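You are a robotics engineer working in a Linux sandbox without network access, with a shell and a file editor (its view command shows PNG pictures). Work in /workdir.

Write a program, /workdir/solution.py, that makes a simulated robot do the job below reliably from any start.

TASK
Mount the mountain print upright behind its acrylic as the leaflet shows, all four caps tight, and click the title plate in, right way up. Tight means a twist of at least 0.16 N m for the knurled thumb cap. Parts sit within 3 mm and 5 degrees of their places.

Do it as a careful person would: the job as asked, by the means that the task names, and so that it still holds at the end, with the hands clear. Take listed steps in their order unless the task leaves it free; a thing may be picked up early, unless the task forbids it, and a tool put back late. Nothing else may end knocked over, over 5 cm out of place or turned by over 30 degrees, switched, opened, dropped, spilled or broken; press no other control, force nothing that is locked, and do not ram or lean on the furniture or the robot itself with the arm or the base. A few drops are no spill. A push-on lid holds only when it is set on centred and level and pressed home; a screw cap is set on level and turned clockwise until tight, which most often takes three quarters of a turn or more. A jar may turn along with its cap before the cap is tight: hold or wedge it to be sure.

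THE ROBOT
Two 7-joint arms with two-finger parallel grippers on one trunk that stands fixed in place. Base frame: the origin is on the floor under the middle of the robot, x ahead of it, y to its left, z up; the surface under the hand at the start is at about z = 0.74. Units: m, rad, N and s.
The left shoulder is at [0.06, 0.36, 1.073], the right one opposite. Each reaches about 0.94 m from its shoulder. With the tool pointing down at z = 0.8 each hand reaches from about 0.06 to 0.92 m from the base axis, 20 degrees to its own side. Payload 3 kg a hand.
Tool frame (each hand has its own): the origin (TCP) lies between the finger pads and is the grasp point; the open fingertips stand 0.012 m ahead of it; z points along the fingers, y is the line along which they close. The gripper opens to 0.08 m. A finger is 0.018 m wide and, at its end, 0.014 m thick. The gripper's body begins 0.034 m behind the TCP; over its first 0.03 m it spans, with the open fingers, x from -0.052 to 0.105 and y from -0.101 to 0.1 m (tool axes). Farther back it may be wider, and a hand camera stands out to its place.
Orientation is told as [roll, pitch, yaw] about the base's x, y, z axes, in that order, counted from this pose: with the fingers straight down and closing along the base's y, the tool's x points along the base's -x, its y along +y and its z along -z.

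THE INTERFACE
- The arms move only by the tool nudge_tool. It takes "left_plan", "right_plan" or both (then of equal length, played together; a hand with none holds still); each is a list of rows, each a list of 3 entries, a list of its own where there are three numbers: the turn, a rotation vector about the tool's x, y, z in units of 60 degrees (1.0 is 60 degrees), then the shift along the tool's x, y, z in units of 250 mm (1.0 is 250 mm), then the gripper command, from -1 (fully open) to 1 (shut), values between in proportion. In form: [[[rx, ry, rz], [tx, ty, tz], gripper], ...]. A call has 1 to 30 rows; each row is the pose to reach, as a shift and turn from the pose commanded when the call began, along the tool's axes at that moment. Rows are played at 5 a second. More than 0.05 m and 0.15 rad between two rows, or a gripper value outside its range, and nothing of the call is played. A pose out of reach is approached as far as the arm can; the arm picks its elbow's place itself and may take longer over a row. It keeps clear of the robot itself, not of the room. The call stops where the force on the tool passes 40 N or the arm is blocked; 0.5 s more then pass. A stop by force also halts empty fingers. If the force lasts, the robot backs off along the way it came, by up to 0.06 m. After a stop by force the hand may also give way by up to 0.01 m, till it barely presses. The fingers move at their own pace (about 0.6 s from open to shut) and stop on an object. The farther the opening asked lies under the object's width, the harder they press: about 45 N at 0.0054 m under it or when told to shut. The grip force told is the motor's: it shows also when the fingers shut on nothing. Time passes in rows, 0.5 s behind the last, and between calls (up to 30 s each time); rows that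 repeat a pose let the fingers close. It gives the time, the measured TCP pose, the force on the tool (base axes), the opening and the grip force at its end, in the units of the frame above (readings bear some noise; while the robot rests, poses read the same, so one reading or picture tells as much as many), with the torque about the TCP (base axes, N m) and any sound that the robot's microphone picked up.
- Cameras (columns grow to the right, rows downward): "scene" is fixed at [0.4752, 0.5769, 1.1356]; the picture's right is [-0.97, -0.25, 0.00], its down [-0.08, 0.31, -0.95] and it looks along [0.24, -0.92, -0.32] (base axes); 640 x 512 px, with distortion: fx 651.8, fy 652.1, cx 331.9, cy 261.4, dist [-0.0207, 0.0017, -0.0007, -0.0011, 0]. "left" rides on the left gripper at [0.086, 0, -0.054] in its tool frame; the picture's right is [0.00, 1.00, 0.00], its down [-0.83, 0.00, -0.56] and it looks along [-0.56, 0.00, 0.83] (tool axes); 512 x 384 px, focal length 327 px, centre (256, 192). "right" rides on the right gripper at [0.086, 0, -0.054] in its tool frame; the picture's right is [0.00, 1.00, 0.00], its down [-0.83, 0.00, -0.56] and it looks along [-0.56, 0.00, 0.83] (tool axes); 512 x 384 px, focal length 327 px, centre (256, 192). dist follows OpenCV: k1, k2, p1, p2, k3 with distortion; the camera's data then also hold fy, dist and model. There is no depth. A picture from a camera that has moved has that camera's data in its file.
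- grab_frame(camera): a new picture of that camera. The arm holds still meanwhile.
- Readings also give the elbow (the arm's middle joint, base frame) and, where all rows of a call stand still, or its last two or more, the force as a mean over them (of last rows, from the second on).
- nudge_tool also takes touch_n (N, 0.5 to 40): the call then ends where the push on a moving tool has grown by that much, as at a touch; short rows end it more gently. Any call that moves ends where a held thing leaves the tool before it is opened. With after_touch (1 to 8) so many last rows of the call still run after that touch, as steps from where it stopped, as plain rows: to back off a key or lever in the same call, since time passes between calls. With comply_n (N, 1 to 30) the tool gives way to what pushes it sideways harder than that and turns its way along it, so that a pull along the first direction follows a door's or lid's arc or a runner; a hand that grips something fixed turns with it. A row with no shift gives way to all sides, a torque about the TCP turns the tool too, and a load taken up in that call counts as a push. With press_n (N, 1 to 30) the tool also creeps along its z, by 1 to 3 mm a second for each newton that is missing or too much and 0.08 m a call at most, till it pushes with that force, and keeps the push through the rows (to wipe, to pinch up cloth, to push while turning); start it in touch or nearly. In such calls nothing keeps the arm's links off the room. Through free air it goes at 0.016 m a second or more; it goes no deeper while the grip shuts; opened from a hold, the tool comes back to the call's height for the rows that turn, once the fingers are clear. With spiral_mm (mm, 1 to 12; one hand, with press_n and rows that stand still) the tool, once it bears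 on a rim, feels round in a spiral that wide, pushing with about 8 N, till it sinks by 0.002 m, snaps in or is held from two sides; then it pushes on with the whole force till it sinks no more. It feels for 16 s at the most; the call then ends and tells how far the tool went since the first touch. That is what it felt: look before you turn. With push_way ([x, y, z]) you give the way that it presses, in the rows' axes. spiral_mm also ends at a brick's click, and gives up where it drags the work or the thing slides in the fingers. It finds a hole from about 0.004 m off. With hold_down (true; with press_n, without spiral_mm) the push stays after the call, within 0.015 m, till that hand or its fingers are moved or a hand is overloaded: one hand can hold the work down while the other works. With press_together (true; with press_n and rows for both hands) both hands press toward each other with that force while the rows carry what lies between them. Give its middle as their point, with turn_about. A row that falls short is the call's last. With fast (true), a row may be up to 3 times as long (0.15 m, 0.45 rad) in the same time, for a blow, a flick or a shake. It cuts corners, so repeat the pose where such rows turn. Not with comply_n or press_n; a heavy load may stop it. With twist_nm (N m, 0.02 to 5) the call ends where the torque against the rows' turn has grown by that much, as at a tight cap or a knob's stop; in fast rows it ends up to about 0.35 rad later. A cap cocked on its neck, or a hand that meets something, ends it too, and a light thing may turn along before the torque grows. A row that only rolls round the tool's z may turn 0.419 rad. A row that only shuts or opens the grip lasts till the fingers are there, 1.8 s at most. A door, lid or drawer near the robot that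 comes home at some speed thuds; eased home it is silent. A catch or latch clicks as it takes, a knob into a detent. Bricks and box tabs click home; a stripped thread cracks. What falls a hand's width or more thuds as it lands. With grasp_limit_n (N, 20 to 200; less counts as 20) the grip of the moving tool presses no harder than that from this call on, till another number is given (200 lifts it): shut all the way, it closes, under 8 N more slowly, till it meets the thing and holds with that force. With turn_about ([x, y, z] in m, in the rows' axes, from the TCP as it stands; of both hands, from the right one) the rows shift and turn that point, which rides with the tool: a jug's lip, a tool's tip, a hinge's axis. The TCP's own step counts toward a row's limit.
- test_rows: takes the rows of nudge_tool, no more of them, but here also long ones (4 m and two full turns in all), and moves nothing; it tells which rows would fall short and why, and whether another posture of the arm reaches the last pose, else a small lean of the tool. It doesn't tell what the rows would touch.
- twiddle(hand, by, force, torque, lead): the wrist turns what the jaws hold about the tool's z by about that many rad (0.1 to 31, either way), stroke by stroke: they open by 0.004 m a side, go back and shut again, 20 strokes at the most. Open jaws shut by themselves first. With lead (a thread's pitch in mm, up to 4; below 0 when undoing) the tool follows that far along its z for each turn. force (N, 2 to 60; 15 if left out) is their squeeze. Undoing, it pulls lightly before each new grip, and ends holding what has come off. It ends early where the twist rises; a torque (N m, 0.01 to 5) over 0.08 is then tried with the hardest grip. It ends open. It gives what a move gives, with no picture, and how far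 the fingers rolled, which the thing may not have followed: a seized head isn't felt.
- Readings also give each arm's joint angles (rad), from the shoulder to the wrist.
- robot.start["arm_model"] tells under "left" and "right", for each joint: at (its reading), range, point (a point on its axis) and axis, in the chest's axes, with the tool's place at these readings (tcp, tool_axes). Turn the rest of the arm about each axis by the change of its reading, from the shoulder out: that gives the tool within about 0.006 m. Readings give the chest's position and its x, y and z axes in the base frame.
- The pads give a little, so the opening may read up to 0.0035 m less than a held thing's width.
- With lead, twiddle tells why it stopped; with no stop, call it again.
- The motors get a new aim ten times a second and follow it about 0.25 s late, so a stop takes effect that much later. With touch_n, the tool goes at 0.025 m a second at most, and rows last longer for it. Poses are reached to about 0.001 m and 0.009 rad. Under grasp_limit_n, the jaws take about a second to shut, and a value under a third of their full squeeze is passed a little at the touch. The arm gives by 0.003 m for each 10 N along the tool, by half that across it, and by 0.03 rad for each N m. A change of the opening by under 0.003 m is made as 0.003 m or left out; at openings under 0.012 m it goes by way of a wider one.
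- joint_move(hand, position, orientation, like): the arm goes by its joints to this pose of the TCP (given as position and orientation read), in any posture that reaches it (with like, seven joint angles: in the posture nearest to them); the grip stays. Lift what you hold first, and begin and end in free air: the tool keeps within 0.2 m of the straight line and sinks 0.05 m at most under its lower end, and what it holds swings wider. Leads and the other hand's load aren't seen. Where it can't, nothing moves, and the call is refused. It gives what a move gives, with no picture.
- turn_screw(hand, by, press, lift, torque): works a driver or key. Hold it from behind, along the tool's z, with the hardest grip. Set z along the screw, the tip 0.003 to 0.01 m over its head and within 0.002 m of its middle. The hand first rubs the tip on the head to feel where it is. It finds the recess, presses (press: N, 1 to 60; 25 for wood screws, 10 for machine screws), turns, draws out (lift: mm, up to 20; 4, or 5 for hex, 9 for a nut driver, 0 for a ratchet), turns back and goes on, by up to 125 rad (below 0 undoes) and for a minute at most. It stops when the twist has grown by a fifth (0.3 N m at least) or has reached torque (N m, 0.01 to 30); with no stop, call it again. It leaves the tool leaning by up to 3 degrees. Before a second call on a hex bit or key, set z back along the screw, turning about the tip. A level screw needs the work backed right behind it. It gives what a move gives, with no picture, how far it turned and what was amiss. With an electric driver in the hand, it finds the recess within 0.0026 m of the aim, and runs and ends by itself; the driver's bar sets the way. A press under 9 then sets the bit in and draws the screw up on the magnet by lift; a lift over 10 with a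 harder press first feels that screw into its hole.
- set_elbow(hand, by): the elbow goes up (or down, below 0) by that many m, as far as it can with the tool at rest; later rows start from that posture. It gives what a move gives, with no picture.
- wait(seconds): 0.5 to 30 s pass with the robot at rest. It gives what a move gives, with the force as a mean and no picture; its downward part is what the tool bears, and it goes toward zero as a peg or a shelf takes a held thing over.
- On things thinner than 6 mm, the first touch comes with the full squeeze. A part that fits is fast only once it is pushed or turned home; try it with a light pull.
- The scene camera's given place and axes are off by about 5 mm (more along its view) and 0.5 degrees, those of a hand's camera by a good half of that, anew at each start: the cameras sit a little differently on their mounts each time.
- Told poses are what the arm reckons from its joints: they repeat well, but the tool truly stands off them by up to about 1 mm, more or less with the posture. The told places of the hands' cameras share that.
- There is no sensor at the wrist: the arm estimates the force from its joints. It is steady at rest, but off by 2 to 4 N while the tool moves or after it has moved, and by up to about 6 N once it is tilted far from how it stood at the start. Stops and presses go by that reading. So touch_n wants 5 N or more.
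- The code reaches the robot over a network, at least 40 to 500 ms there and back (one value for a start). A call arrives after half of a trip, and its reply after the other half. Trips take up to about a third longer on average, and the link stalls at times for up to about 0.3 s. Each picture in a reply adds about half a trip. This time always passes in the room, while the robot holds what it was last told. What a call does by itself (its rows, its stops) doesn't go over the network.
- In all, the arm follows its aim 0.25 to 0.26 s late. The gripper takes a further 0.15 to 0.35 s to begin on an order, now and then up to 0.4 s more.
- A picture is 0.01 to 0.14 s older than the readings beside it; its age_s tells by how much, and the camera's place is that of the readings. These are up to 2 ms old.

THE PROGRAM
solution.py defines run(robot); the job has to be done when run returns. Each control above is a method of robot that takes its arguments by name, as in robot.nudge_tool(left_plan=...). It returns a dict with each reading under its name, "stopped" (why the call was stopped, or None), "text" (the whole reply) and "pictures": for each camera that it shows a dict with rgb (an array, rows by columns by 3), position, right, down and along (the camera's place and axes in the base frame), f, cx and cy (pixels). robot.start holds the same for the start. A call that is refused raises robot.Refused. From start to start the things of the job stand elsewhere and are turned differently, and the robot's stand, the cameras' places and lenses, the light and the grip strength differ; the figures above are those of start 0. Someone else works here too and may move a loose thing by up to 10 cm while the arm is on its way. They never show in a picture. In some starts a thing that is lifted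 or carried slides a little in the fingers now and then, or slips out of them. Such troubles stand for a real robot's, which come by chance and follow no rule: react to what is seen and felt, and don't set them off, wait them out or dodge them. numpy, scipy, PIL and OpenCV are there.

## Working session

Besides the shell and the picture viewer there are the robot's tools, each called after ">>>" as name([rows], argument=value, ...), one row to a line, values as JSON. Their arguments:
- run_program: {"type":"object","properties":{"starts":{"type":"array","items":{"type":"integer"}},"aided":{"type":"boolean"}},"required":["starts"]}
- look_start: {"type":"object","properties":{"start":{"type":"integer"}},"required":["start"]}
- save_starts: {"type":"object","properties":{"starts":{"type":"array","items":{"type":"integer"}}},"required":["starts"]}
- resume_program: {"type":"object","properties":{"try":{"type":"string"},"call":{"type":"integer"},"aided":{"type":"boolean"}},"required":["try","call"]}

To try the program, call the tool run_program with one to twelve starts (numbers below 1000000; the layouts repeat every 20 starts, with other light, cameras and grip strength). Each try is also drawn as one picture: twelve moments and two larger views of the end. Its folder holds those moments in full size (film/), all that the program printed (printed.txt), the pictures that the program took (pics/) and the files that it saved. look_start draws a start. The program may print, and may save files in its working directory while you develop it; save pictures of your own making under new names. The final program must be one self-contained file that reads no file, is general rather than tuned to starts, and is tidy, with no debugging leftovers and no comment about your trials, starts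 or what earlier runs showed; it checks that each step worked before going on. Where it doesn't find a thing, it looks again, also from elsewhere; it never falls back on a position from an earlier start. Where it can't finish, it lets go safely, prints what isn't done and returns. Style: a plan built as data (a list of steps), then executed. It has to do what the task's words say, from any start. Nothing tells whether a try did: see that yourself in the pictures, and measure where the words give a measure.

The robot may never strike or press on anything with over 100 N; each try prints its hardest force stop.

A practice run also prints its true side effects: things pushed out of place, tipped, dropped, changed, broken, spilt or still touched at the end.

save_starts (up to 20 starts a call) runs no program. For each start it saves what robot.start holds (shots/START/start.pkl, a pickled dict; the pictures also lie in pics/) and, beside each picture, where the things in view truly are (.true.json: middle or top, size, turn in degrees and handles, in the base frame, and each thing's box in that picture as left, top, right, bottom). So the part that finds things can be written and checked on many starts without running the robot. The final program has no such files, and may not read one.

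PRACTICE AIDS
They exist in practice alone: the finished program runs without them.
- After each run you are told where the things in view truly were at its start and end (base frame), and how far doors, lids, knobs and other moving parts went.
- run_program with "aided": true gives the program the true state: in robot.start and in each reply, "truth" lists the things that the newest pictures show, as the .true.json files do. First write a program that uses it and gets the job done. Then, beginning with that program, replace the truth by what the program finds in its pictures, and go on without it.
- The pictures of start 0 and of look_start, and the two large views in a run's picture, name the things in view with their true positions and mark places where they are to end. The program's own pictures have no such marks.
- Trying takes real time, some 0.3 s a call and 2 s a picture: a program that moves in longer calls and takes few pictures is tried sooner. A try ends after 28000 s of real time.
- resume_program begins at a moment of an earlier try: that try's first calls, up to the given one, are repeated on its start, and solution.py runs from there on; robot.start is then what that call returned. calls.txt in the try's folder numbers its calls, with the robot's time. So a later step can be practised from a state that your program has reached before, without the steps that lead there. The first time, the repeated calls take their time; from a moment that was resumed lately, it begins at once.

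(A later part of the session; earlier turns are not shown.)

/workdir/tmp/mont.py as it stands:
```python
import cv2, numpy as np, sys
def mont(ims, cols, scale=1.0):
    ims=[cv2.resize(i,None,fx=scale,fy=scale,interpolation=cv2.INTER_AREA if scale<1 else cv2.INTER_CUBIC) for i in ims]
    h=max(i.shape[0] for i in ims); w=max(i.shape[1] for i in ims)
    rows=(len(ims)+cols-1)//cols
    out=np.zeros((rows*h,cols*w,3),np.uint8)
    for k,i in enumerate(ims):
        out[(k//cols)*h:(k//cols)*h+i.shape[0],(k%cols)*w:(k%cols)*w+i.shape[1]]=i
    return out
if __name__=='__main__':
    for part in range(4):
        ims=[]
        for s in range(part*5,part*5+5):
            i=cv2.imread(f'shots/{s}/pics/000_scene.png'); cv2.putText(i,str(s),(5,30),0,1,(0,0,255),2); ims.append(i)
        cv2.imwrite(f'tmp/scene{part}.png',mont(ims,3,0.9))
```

View /workdir/tmp/a.png

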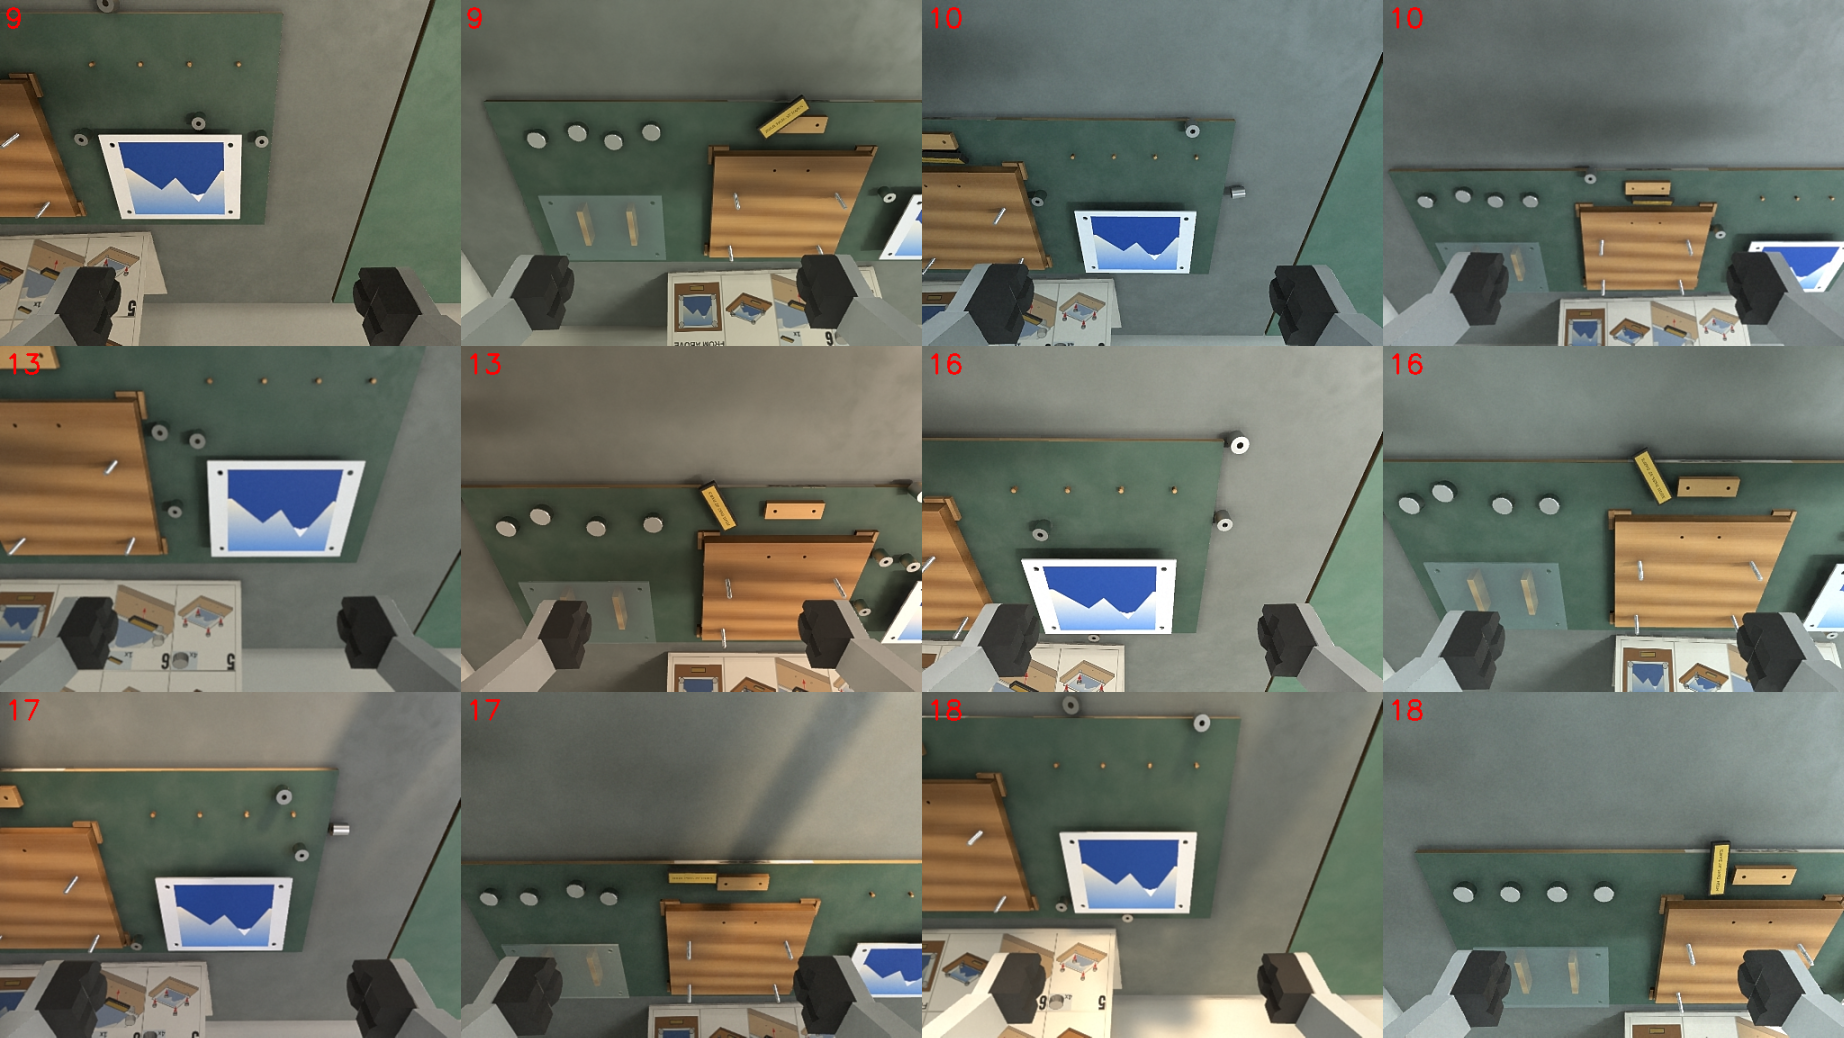

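```bash
cd /workdir && mkdir -p dev && cat > dev/base0.py <<'E'
import numpy as np, cv2, math, pickle
from scipy.spatial.transform import Rotation as Rot
DOWN = np.diag([-1.0, 1.0, -1.0])
def rot(axis, a):
    v = {'x':(1,0,0),'y':(0,1,0),'z':(0,0,1)}[axis] if isinstance(axis,str) else axis
    return Rot.from_rotvec(np.array(v,float)*a).as_matrix()
def rv(R): return Rot.from_matrix(R).as_rotvec()
rad=math.radians
CAM_P=np.array([0.086,0,-0.054]); CAM_A=np.array([-0.5624,0,0.8269])
class Arm:
    def __init__(s, robot, side):
        s.robot=robot; s.side=side; s.take(robot.start); s.cp,s.cR=s.p.copy(),s.R.copy(); s.g=1-2*s.width/0.08; s.g=max(-1,min(1,s.g))
    def take(s,r):
        s.r=r
        s.p=np.array(r[s.side+'_position']); s.R=Rot.from_euler('xyz',r[s.side+'_orientation']).as_matrix()@DOWN
        s.width=r[s.side+'_gripper_width']; s.f=np.array(r[s.side+'_force']); s.q=np.array(r[s.side+'_joint angles'])
    def rows(s,poses):
        return [[list(map(float,rv(s.cR.T@R)/rad(60))),list(map(float,s.cR.T@(p-s.cp)/0.25)),float(g)] for p,R,g in poses]
    def play(s,poses,**kw):
        for i in range(0,len(poses),30):
            ch=poses[i:i+30]
            r=s.robot.nudge_tool(**{s.side+'_plan':s.rows(ch)},**kw); s.take(r)
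            s.cp,s.cR,s.g=ch[-1]
            if r['stopped']:
                s.cp,s.cR=s.p.copy(),s.R.copy(); print('STOP',r['stopped']); return r
        return r
    def line(s,p,R=None,w=None,step=0.04,turn=0.13,frm=None):
        p0,R0,g0=frm or (s.cp,s.cR,s.g)
        R=R0 if R is None else R; g=g0 if w is None else 1-2*w/0.08
        p=np.array(p,float); v=rv(R0.T@R)
        n=max(1,math.ceil(np.linalg.norm(p-p0)/step),math.ceil(np.linalg.norm(v)/turn))
        return [(p0+(p-p0)*k/n,R0@rot(v,k/n),g) for k in range(1,n+1)]
    def go(s,p,R=None,w=None,step=0.04,turn=0.13,**kw):
        return s.play(s.line(p,R,w,step,turn),**kw)
    def look(s):
        r=s.robot.grab_frame(camera=s.side); return r['pictures'][s.side]
    def cam_at(s,target,dist,R):
        s.go(np.array(target)-R@(CAM_P+CAM_A*dist),R)
        return s.look()
def ori(yaw=0,pitch=0,roll=0):
    return rot('z',rad(yaw))@rot('y',rad(pitch))@rot('x',rad(roll))@DOWN
E
cat > dev/e1.py <<'E'
def run(robot):
    L=Arm(robot,'left'); A=Arm(robot,'right')
    o=np.array([0.705,-0.327,0])
    r=L.go([0.3,0.35,1.1],ori())
    print(r['text']); print(r.keys())
    def shot(n,t,d,R):
        im=A.cam_at(o+np.array(t),d,R); print(n,A.p,A.cp,A.q, np.round(rv(A.R@A.cR.T),4))
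    shot('leaf',[0.27,0.10,0.86],0.25,ori(0,-25))
    shot('leaf',[0.27,-0.08,0.86],0.25,ori(0,-25))
    shot('leaf',[0.25,0.02,0.81],0.18,ori(0,-25))
    shot('leaf',[0.25,-0.1,0.81],0.18,ori(0,-25))
    shot('panel',[0.02,0,0.78],0.3,ori(0,0))
    shot('stud',[-0.02,0.08,0.79],0.14,ori(0,0))
    shot('title',[-0.135,0.0,0.765],0.14,ori(0,0))
    A.go(A.cp+[0,0,0.05])
    shot('print',[0.0,0.22,0.777],0.16,ori(0,0))
    shot('cap',[-0.11,-0.26,0.76],0.15,ori(0,0))
    shot('acr',[0.03,-0.29,0.777],0.22,ori(0,0))
    shot('acr',[0.03,-0.29,0.777],0.3,ori(0,-35))
    A.go(A.cp+[0,0,0.1],ori(),w=0.0)
    A.look()
    print(robot.grab_frame(camera='scene')['text'])
E
cat dev/base0.py dev/e1.py > solution.py
```

```text
(no output)
```

>>> run_program(starts=[2])

```text
start 2: the program ran to its end; ended at 29 s after 27 calls; force stops 0; side effects: none; picture: runs/002_start2/film.png
truly, at the start (base frame, m): spacer barrel middle [0.561, 0.038, 0.759], turned 176.0 degrees; spacer barrel middle [0.729, -0.166, 0.759], turned 126.0 degrees; spacer barrel middle [0.529, -0.143, 0.75], turned -172.0 degrees; spacer barrel middle [0.666, 0.087, 0.759], turned -52.0 degrees; mountain print middle [0.755, -0.037, 0.775], turned -90.0 degrees; acrylic cover middle [0.755, -0.617, 0.775], turned -90.0 degrees; knurled thumb cap middle [0.613, -0.522, 0.755], turned 129.0 degrees; knurled thumb cap middle [0.595, -0.587, 0.755], turned -90.0 degrees; knurled thumb cap middle [0.595, -0.647, 0.755], turned -90.0 degrees; knurled thumb cap middle [0.595, -0.707, 0.755], turned -90.0 degrees; title plate middle [0.57, -0.327, 0.759], turned -90.0 degrees; standoff job board middle [0.705, -0.327, 0.757], turned -90.0 degrees; studded oak panel middle [0.725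, -0.327, 0.775], turned -90.0 degrees
truly, at the end (base frame, m): spacer barrel middle [0.561, 0.038, 0.759], turned 176.0 degrees; spacer barrel middle [0.729, -0.166, 0.759], turned 126.0 degrees; spacer barrel middle [0.529, -0.143, 0.75], turned -172.0 degrees; spacer barrel middle [0.666, 0.087, 0.759], turned -52.0 degrees; mountain print middle [0.755, -0.037, 0.775], turned -90.0 degrees; acrylic cover middle [0.755, -0.617, 0.775], turned -90.0 degrees; knurled thumb cap middle [0.613, -0.522, 0.755], turned 129.0 degrees; knurled thumb cap middle [0.595, -0.587, 0.755], turned -90.0 degrees; knurled thumb cap middle [0.595, -0.647, 0.755], turned -90.0 degrees; knurled thumb cap middle [0.595, -0.707, 0.755], turned -90.0 degrees; title plate middle [0.57, -0.327, 0.759], turned -90.0 degrees; studded oak panel middle [0.725, -0.327, 0.775], turned -90.0 degrees; standoff job board middle [0.705, -0.327, 0.757], turned -90.0 degrees
right_force: [-0.6, -0.9, 1.0]
right_moment: [0.08, -0.04, 0.02]
right_gripper_width: 0.08
right_grasp_force: 0.0
right_joint angles: [-0.155, -0.471, 0.086, 2.765, 0.052, 0.846, -0.115]
right_elbow: [-0.008, -0.3421, 1.392]
left joints allow a turn about the tool's z of: [4.712, -2.967]
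chest position: [-0.0001, -0.0003, 1.0729]
chest axes: [[1.0, 0.0001, -0.0001], [-0.0001, 1.0, 0.0003], [0.0001, -0.0003, 1.0]]
dict_keys(['stopped', 'text', 'time', 'left_position', 'left_orientation', 'left_force', 'left_moment', 'left_gripper_width', 'left_grasp_force', 'left_joint angles', 'left_elbow', 'right_position', 'right_orientation', 'right_force', 'right_moment', 'right_gripper_width', 'right_grasp_force', 'right_joint angles', 'right_elbow', "left joints allow a turn about the tool's z of", 'chest position', 'chest axes', 'pictures'])
leaf [ 0.8606 -0.2279  0.9757] [ 0.86097122 -0.227       0.9753409 ] [ 0.082  0.742  0.119  1.358 -0.246  0.632  0.326] [ 0.      0.0073 -0.005 ]
leaf [ 0.8608 -0.4066  0.9755] [ 0.86097122 -0.407       0.9753409 ] [-0.201  0.707  0.178  1.435 -0.138  0.574  0.007] [ 0.0018 -0.0007  0.0008]
leaf [ 0.9013 -0.3074  0.8896] [ 0.90111316 -0.307       0.88951872] [-0.007  0.986  0.105  1.161 -0.192  0.567  0.173] [-0.0018  0.0003 -0.0008]
leaf [ 0.9007 -0.4271  0.889 ] [ 0.90111316 -0.427       0.88951872] [-0.19   0.993  0.159  1.157 -0.141  0.565 -0.03 ] [0.0018 0.0003 0.0008]
panel [ 0.6423 -0.3283  0.9732] [ 0.64228 -0.327    0.97407] [-0.187  0.22   0.251  2.056 -0.068  0.869  0.101] [ 0.004 -0.003  0.   ]
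stud [ 0.6925 -0.2471  0.8516] [ 0.692264 -0.247     0.851766] [-0.033  0.585  0.223  1.85  -0.182  0.726  0.291] [ 0.001 -0.    -0.   ]
title [ 0.5769 -0.3281  0.8272] [ 0.577264 -0.327     0.826766] [-0.169  0.358  0.213  2.334 -0.155  0.459  0.169] [ 0.005 -0.003  0.   ]
print [ 0.7014 -0.1077  0.8551] [ 0.701016 -0.107     0.855304] [ 0.147  0.71   0.267  1.628 -0.232  0.834  0.51 ] [ 0.002  0.002 -0.002]
cap [ 0.5964 -0.5875  0.8302] [ 0.59664  -0.587     0.830035] [-0.569  0.483  0.162  2.093 -0.127  0.576 -0.319] [ 0.007 -0.002  0.002]
acr [ 0.697  -0.6174  0.9059] [ 0.697272 -0.617     0.904918] [-0.522  0.609  0.162  1.635 -0.112  0.908 -0.319] [ 0.005  0.    -0.   ]
STOP stopped in row 5 (right hand): the arm was blocked (forearm on something outside); the commanded pose is now the measured one
acr [ 0.5813 -0.6135  0.8885] [ 0.5813 -0.6135  0.8885] [-1.143  0.379  0.7    2.384  0.354  0.026 -0.895] [0. 0. 0.]
taken
```

View /workdir/runs/002_start2/film.png

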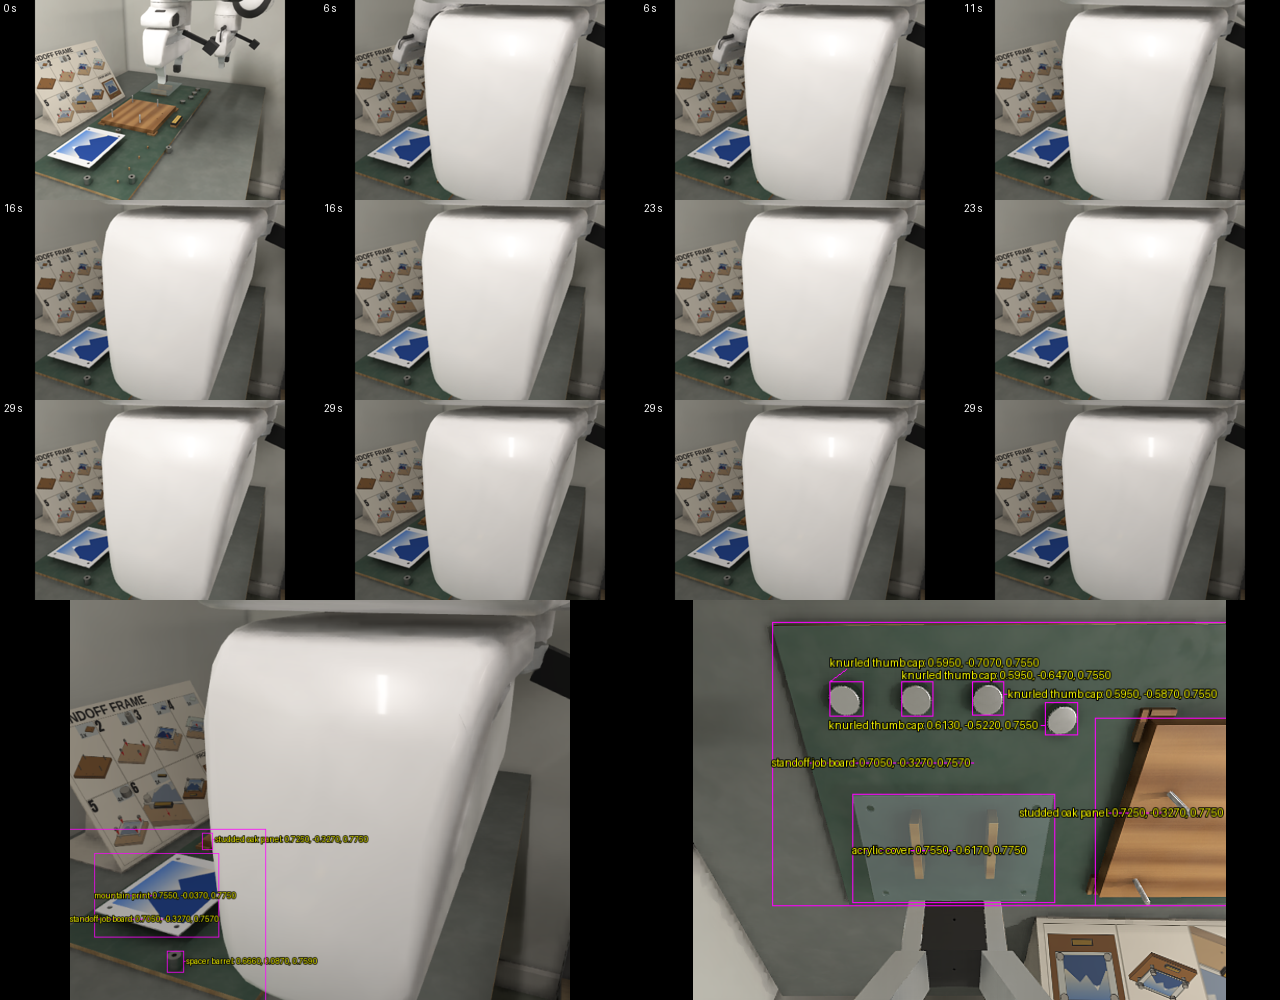

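```bash
cd /workdir && ls runs/002_start2 runs/002_start2/pics runs/002_start2/film; cat runs/002_start2/calls.txt | cut -c1-200 | tail -12
```

```text
runs/002_start2:
calls.txt
film
film.png
pics
printed.txt
solution.py

runs/002_start2/film:
00_0s.png
01_6s.png
02_6s.png
03_11s.png
04_16s.png
05_16s.png
06_23s.png
07_23s.png
08_29s.png
09_29s.png
10_29s.png
11_29s.png

runs/002_start2/pics:
000_left.json
000_left.png
000_right.json
000_right.png
000_scene.json
000_scene.png
004_right.json
004_right.png
006_right.json
006_right.png
008_right.json
008_right.png
010_right.json
010_right.png
013_right.json
013_right.png
015_right.json
015_right.png
018_right.json
018_right.png
021_right.json
021_right.png
024_right.json
024_right.png
026_right.json
026_right.png
028_right.json
028_right.png
031_right.json
031_right.png
032_scene.json
032_scene.png
16 17.3 s nudge_tool
17 19.3 s nudge_tool
18 19.4 s grab_frame
19 22.7 s nudge_tool
20 22.8 s grab_frame
21 24.2 s nudge_tool
22 24.3 s grab_frame
23 26.0 s nudge_tool
24 27.4 s grab_frame
25 29.0 s nudge_tool
26 29.1 s grab_frame
27 29.2 s grab_frame
```

```bash
cd /workdir && cat > tmp/v.py <<'E'
import cv2,sys,glob
from mont import mont
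# usage: v.py run cols scale rot ids...
run=glob.glob(f'runs/{int(sys.argv[1]):03d}_*')[0]; cols=int(sys.argv[2]); sc=float(sys.argv[3]); ro=int(sys.argv[4])
ims=[]
for a in sys.argv[5:]:
    f=glob.glob(f'{run}/pics/{int(a):03d}_*.png')[0]
    i=cv2.imread(f)
    if ro and 'scene' not in f: i=cv2.rotate(i,cv2.ROTATE_180)
    cv2.putText(i,a,(3,14),0,0.5,(0,0,255),1); ims.append(i)
cv2.imwrite('tmp/a.png',mont(ims,cols,sc))
E
python3 tmp/v.py 2 2 1.7 1 4 6 8 10
```

```text
(no output)
```

View /workdir/tmp/a.png

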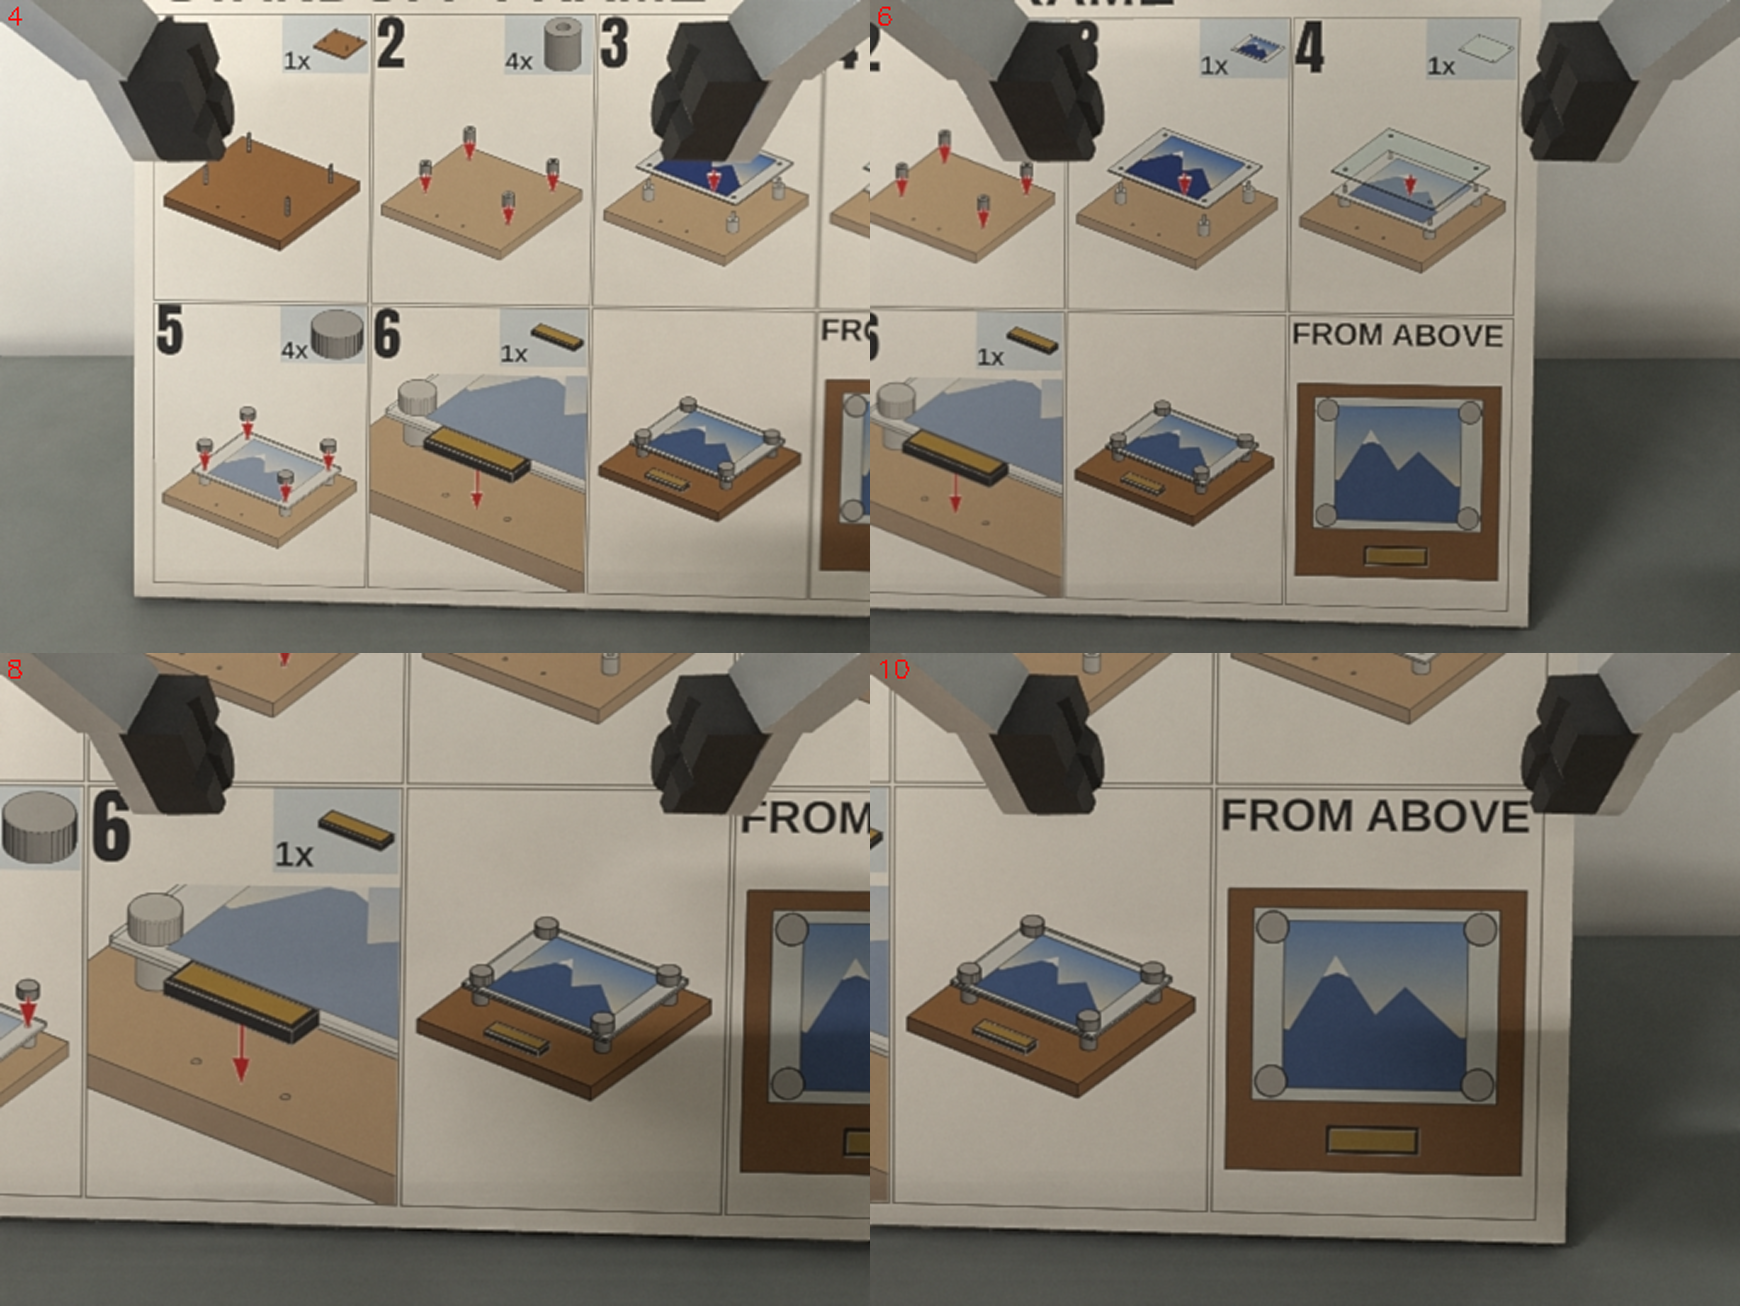

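```bash
cd /workdir && python3 tmp/v.py 2 3 1.25 1 13 15 18 21 24 26
```

```text
(no output)
```

View /workdir/tmp/a.png

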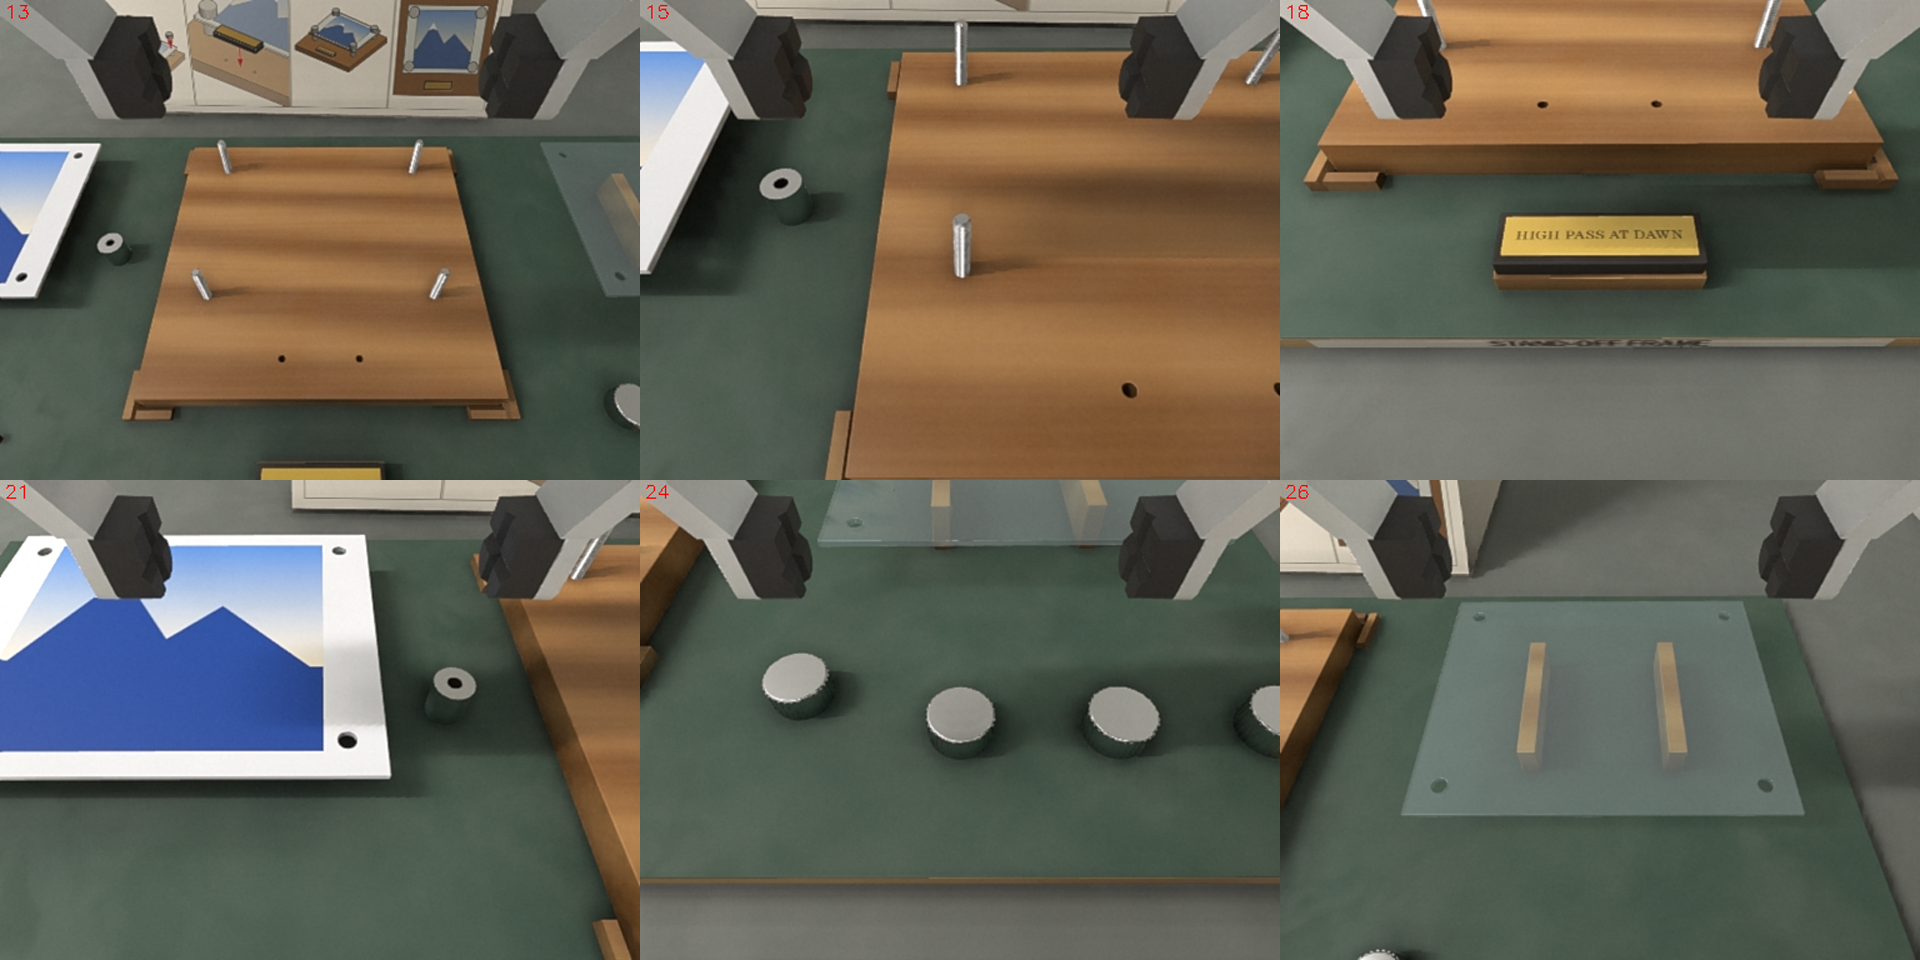

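```bash
cd /workdir && cat > tmp/u.py <<'E'
import cv2,sys,glob,json,numpy as np
from mont import mont
def load(run,k,cam='right'):
    d=glob.glob(f'/workdir/runs/{int(run):03d}_*')[0]
    f=glob.glob(f'{d}/pics/{int(k):03d}_{cam}.png')[0]
    return loadf(f)
def loadf(f):
    j=json.load(open(f[:-4]+'.json'))
    for k in ['position','right','down','along']: j[k]=np.array(j[k])
    j['rgb']=cv2.imread(f)[:,:,::-1].copy()
    return j
def proj(c,P):
    d=np.asarray(P)-c['position']; z=d@c['along']
    return np.stack([c['cx']+c['f']*(d@c['right'])/z,c['cy']+c['f']*(d@c['down'])/z],-1)
def ray(c,u,v): return c['along']+c['right']*(u-c['cx'])/c['f']+c['down']*(v-c['cy'])/c['f']
def onz(c,u,v,z):
    r=ray(c,u,v); return c['position']+r*(z-c['position'][2])/r[2]
def ortho(c,x0,x1,y0,y1,z,res,grid=0.01,o=(0,0)):
    xs=np.arange(x1,x0,-res); ys=np.arange(y1,y0,-res)
    P=np.stack(np.broadcast_arrays(xs[:,None]+o[0],ys[None,:]+o[1],z),-1)
    uv=(proj(c,P)-0.5).astype(np.float32)
    im=cv2.remap(c['rgb'][:,:,::-1].copy(),uv[...,0],uv[...,1],cv2.INTER_CUBIC)
    if grid:
        for x in np.arange(np.ceil(x0/grid)*grid,x1,grid):
            r=int(round((x1-x)/res)); cv2.line(im,(0,r),(8,r),(0,255,255),1); cv2.putText(im,'%d'%round(x*1000),(10,r+4),0,0.35,(0,255,255),1)
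            for y in np.arange(np.ceil(y0/grid)*grid,y1,grid):
                cv2.circle(im,(int(round((y1-y)/res)),r),1,(0,0,255),-1)
        for y in np.arange(np.ceil(y0/grid)*grid,y1,grid):
            q=int(round((y1-y)/res)); cv2.line(im,(q,0),(q,8),(0,255,255),1); cv2.putText(im,'%d'%round(y*1000),(q-10,20),0,0.35,(0,255,255),1)
    return im
def crop(c,P,h=30,s=8):
    u,v=proj(c,P) if len(P)==3 else P
    u0,v0=int(u)-h,int(v)-h
    M=np.array([[s,0,-u0*s+(s-1)/2],[0,s,-v0*s+(s-1)/2]],float)
    return cv2.warpAffine(c['rgb'][:,:,::-1].copy(),M,(2*h*s,2*h*s),flags=cv2.INTER_CUBIC)
E
cat > tmp/t.py <<'E'
from u import *
o=np.array([0.705,-0.327])
a=ortho(load(2,21),-0.035,0.025,0.145,0.225,0.7768,0.000125,o=o)
b=ortho(load(2,21),-0.005,0.055,0.12,0.2,0.769,0.000125,o=o)
c=ortho(load(2,15),-0.08,-0.02,-0.0,0.08,0.767,0.000125,o=o)
d=ortho(load(2,15),-0.05,0.01,0.04,0.12,0.801,0.000125,o=o)
e=ortho(load(2,26),-0.035,0.025,-0.27,-0.19,0.7768,0.000125,o=o)
f=ortho(load(2,18),-0.165,-0.105,-0.04,0.04,0.767,0.000125,o=o)
cv2.imwrite('tmp/a.png',mont([a,b,c,d,e,f],3))
E
python3 tmp/t.py
```

```text
(no output)
```

View /workdir/tmp/a.png

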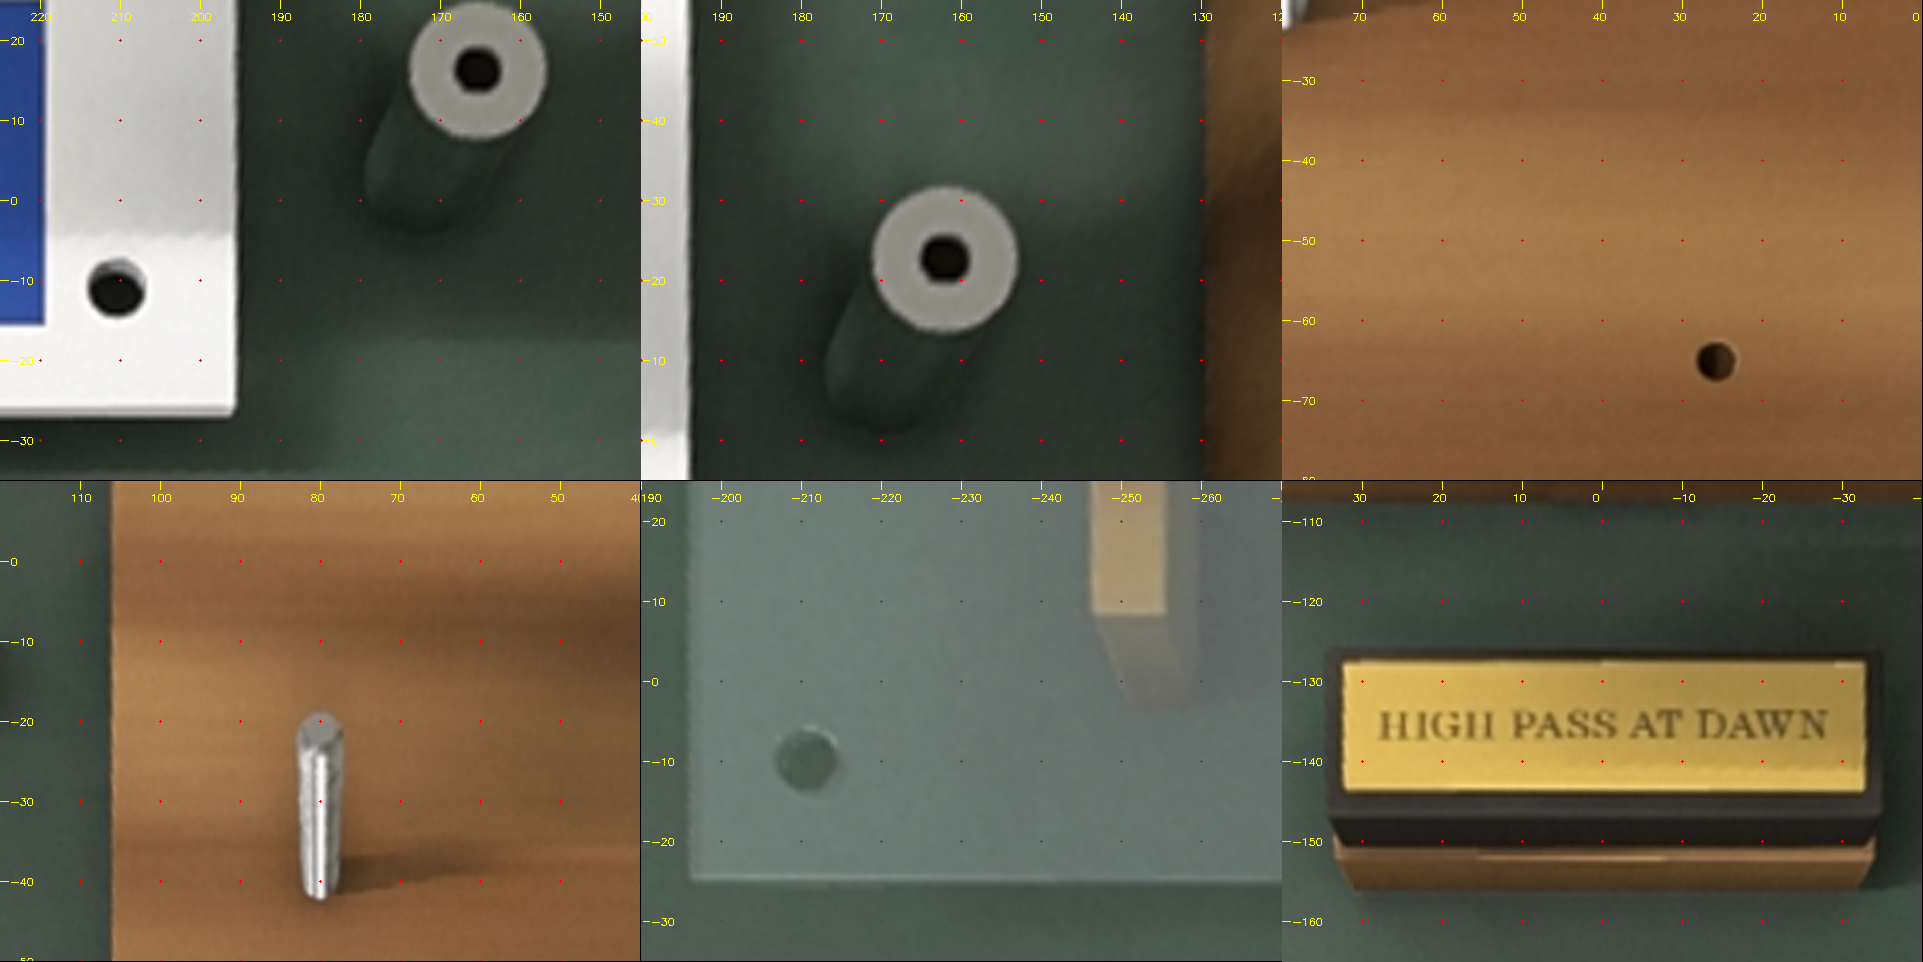

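```bash
cd /workdir && cat > tmp/kin.py <<'E'
import pickle,numpy as np
from scipy.spatial.transform import Rotation as Rot
d=pickle.load(open('/workdir/shots/0/start.pkl','rb'))
M=d['arm_model']
def fk(q,side='right'):
    m=M[side]; R=np.eye(3); t=np.array([0,0,1.073]); pts=[];ax=[]
    for a,p,u,qq in zip(m['at'],m['point'],m['axis'],q):
        p=np.array(p);u=np.array(u);u=u/np.linalg.norm(u)
        pts.append(R@p+t); ax.append(R@u)
        Q=Rot.from_rotvec(u*(qq-a)).as_matrix()
        t=t+R@(p-Q@p); R=R@Q
    return R@np.array(m['tcp'])+t, R@np.array(m['tool_axes']).T, np.array(pts), np.array(ax)
if __name__=='__main__':
    np.set_printoptions(precision=3,suppress=True)
    for x in fk([-1.143,0.379,0.7,2.384,0.354,0.026,-0.895]): print(x)
E
python3 tmp/kin.py; python3 tmp/v.py 2 2 1.25 1 28 31; grep -n STOP -A1 runs/002_start2/printed.txt
```

```text
[ 0.581 -0.613  0.89 ]
[[-0.878 -0.01   0.479]
 [-0.009  1.     0.004]
 [-0.479 -0.001 -0.878]]
[[ 0.06  -0.36   1.073]
 [ 0.06  -0.36   1.073]
 [ 0.109 -0.466  1.367]
 [ 0.181 -0.498  1.343]
 [ 0.432 -0.546  1.045]
 [ 0.432 -0.546  1.045]
 [ 0.533 -0.613  0.978]]
[[ 0.     0.     1.   ]
 [ 0.91   0.415  0.   ]
 [ 0.153 -0.337  0.929]
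 [ 0.448  0.862  0.238]
 [ 0.494 -0.016 -0.869]
 [ 0.678  0.633  0.374]
 [ 0.479  0.004 -0.878]]
32:STOP stopped in row 5 (right hand): the arm was blocked (forearm on something outside); the commanded pose is now the measured one
33-acr [ 0.5813 -0.6135  0.8885] [ 0.5813 -0.6135  0.8885] [-1.143  0.379  0.7    2.384  0.354  0.026 -0.895] [0. 0. 0.]
```

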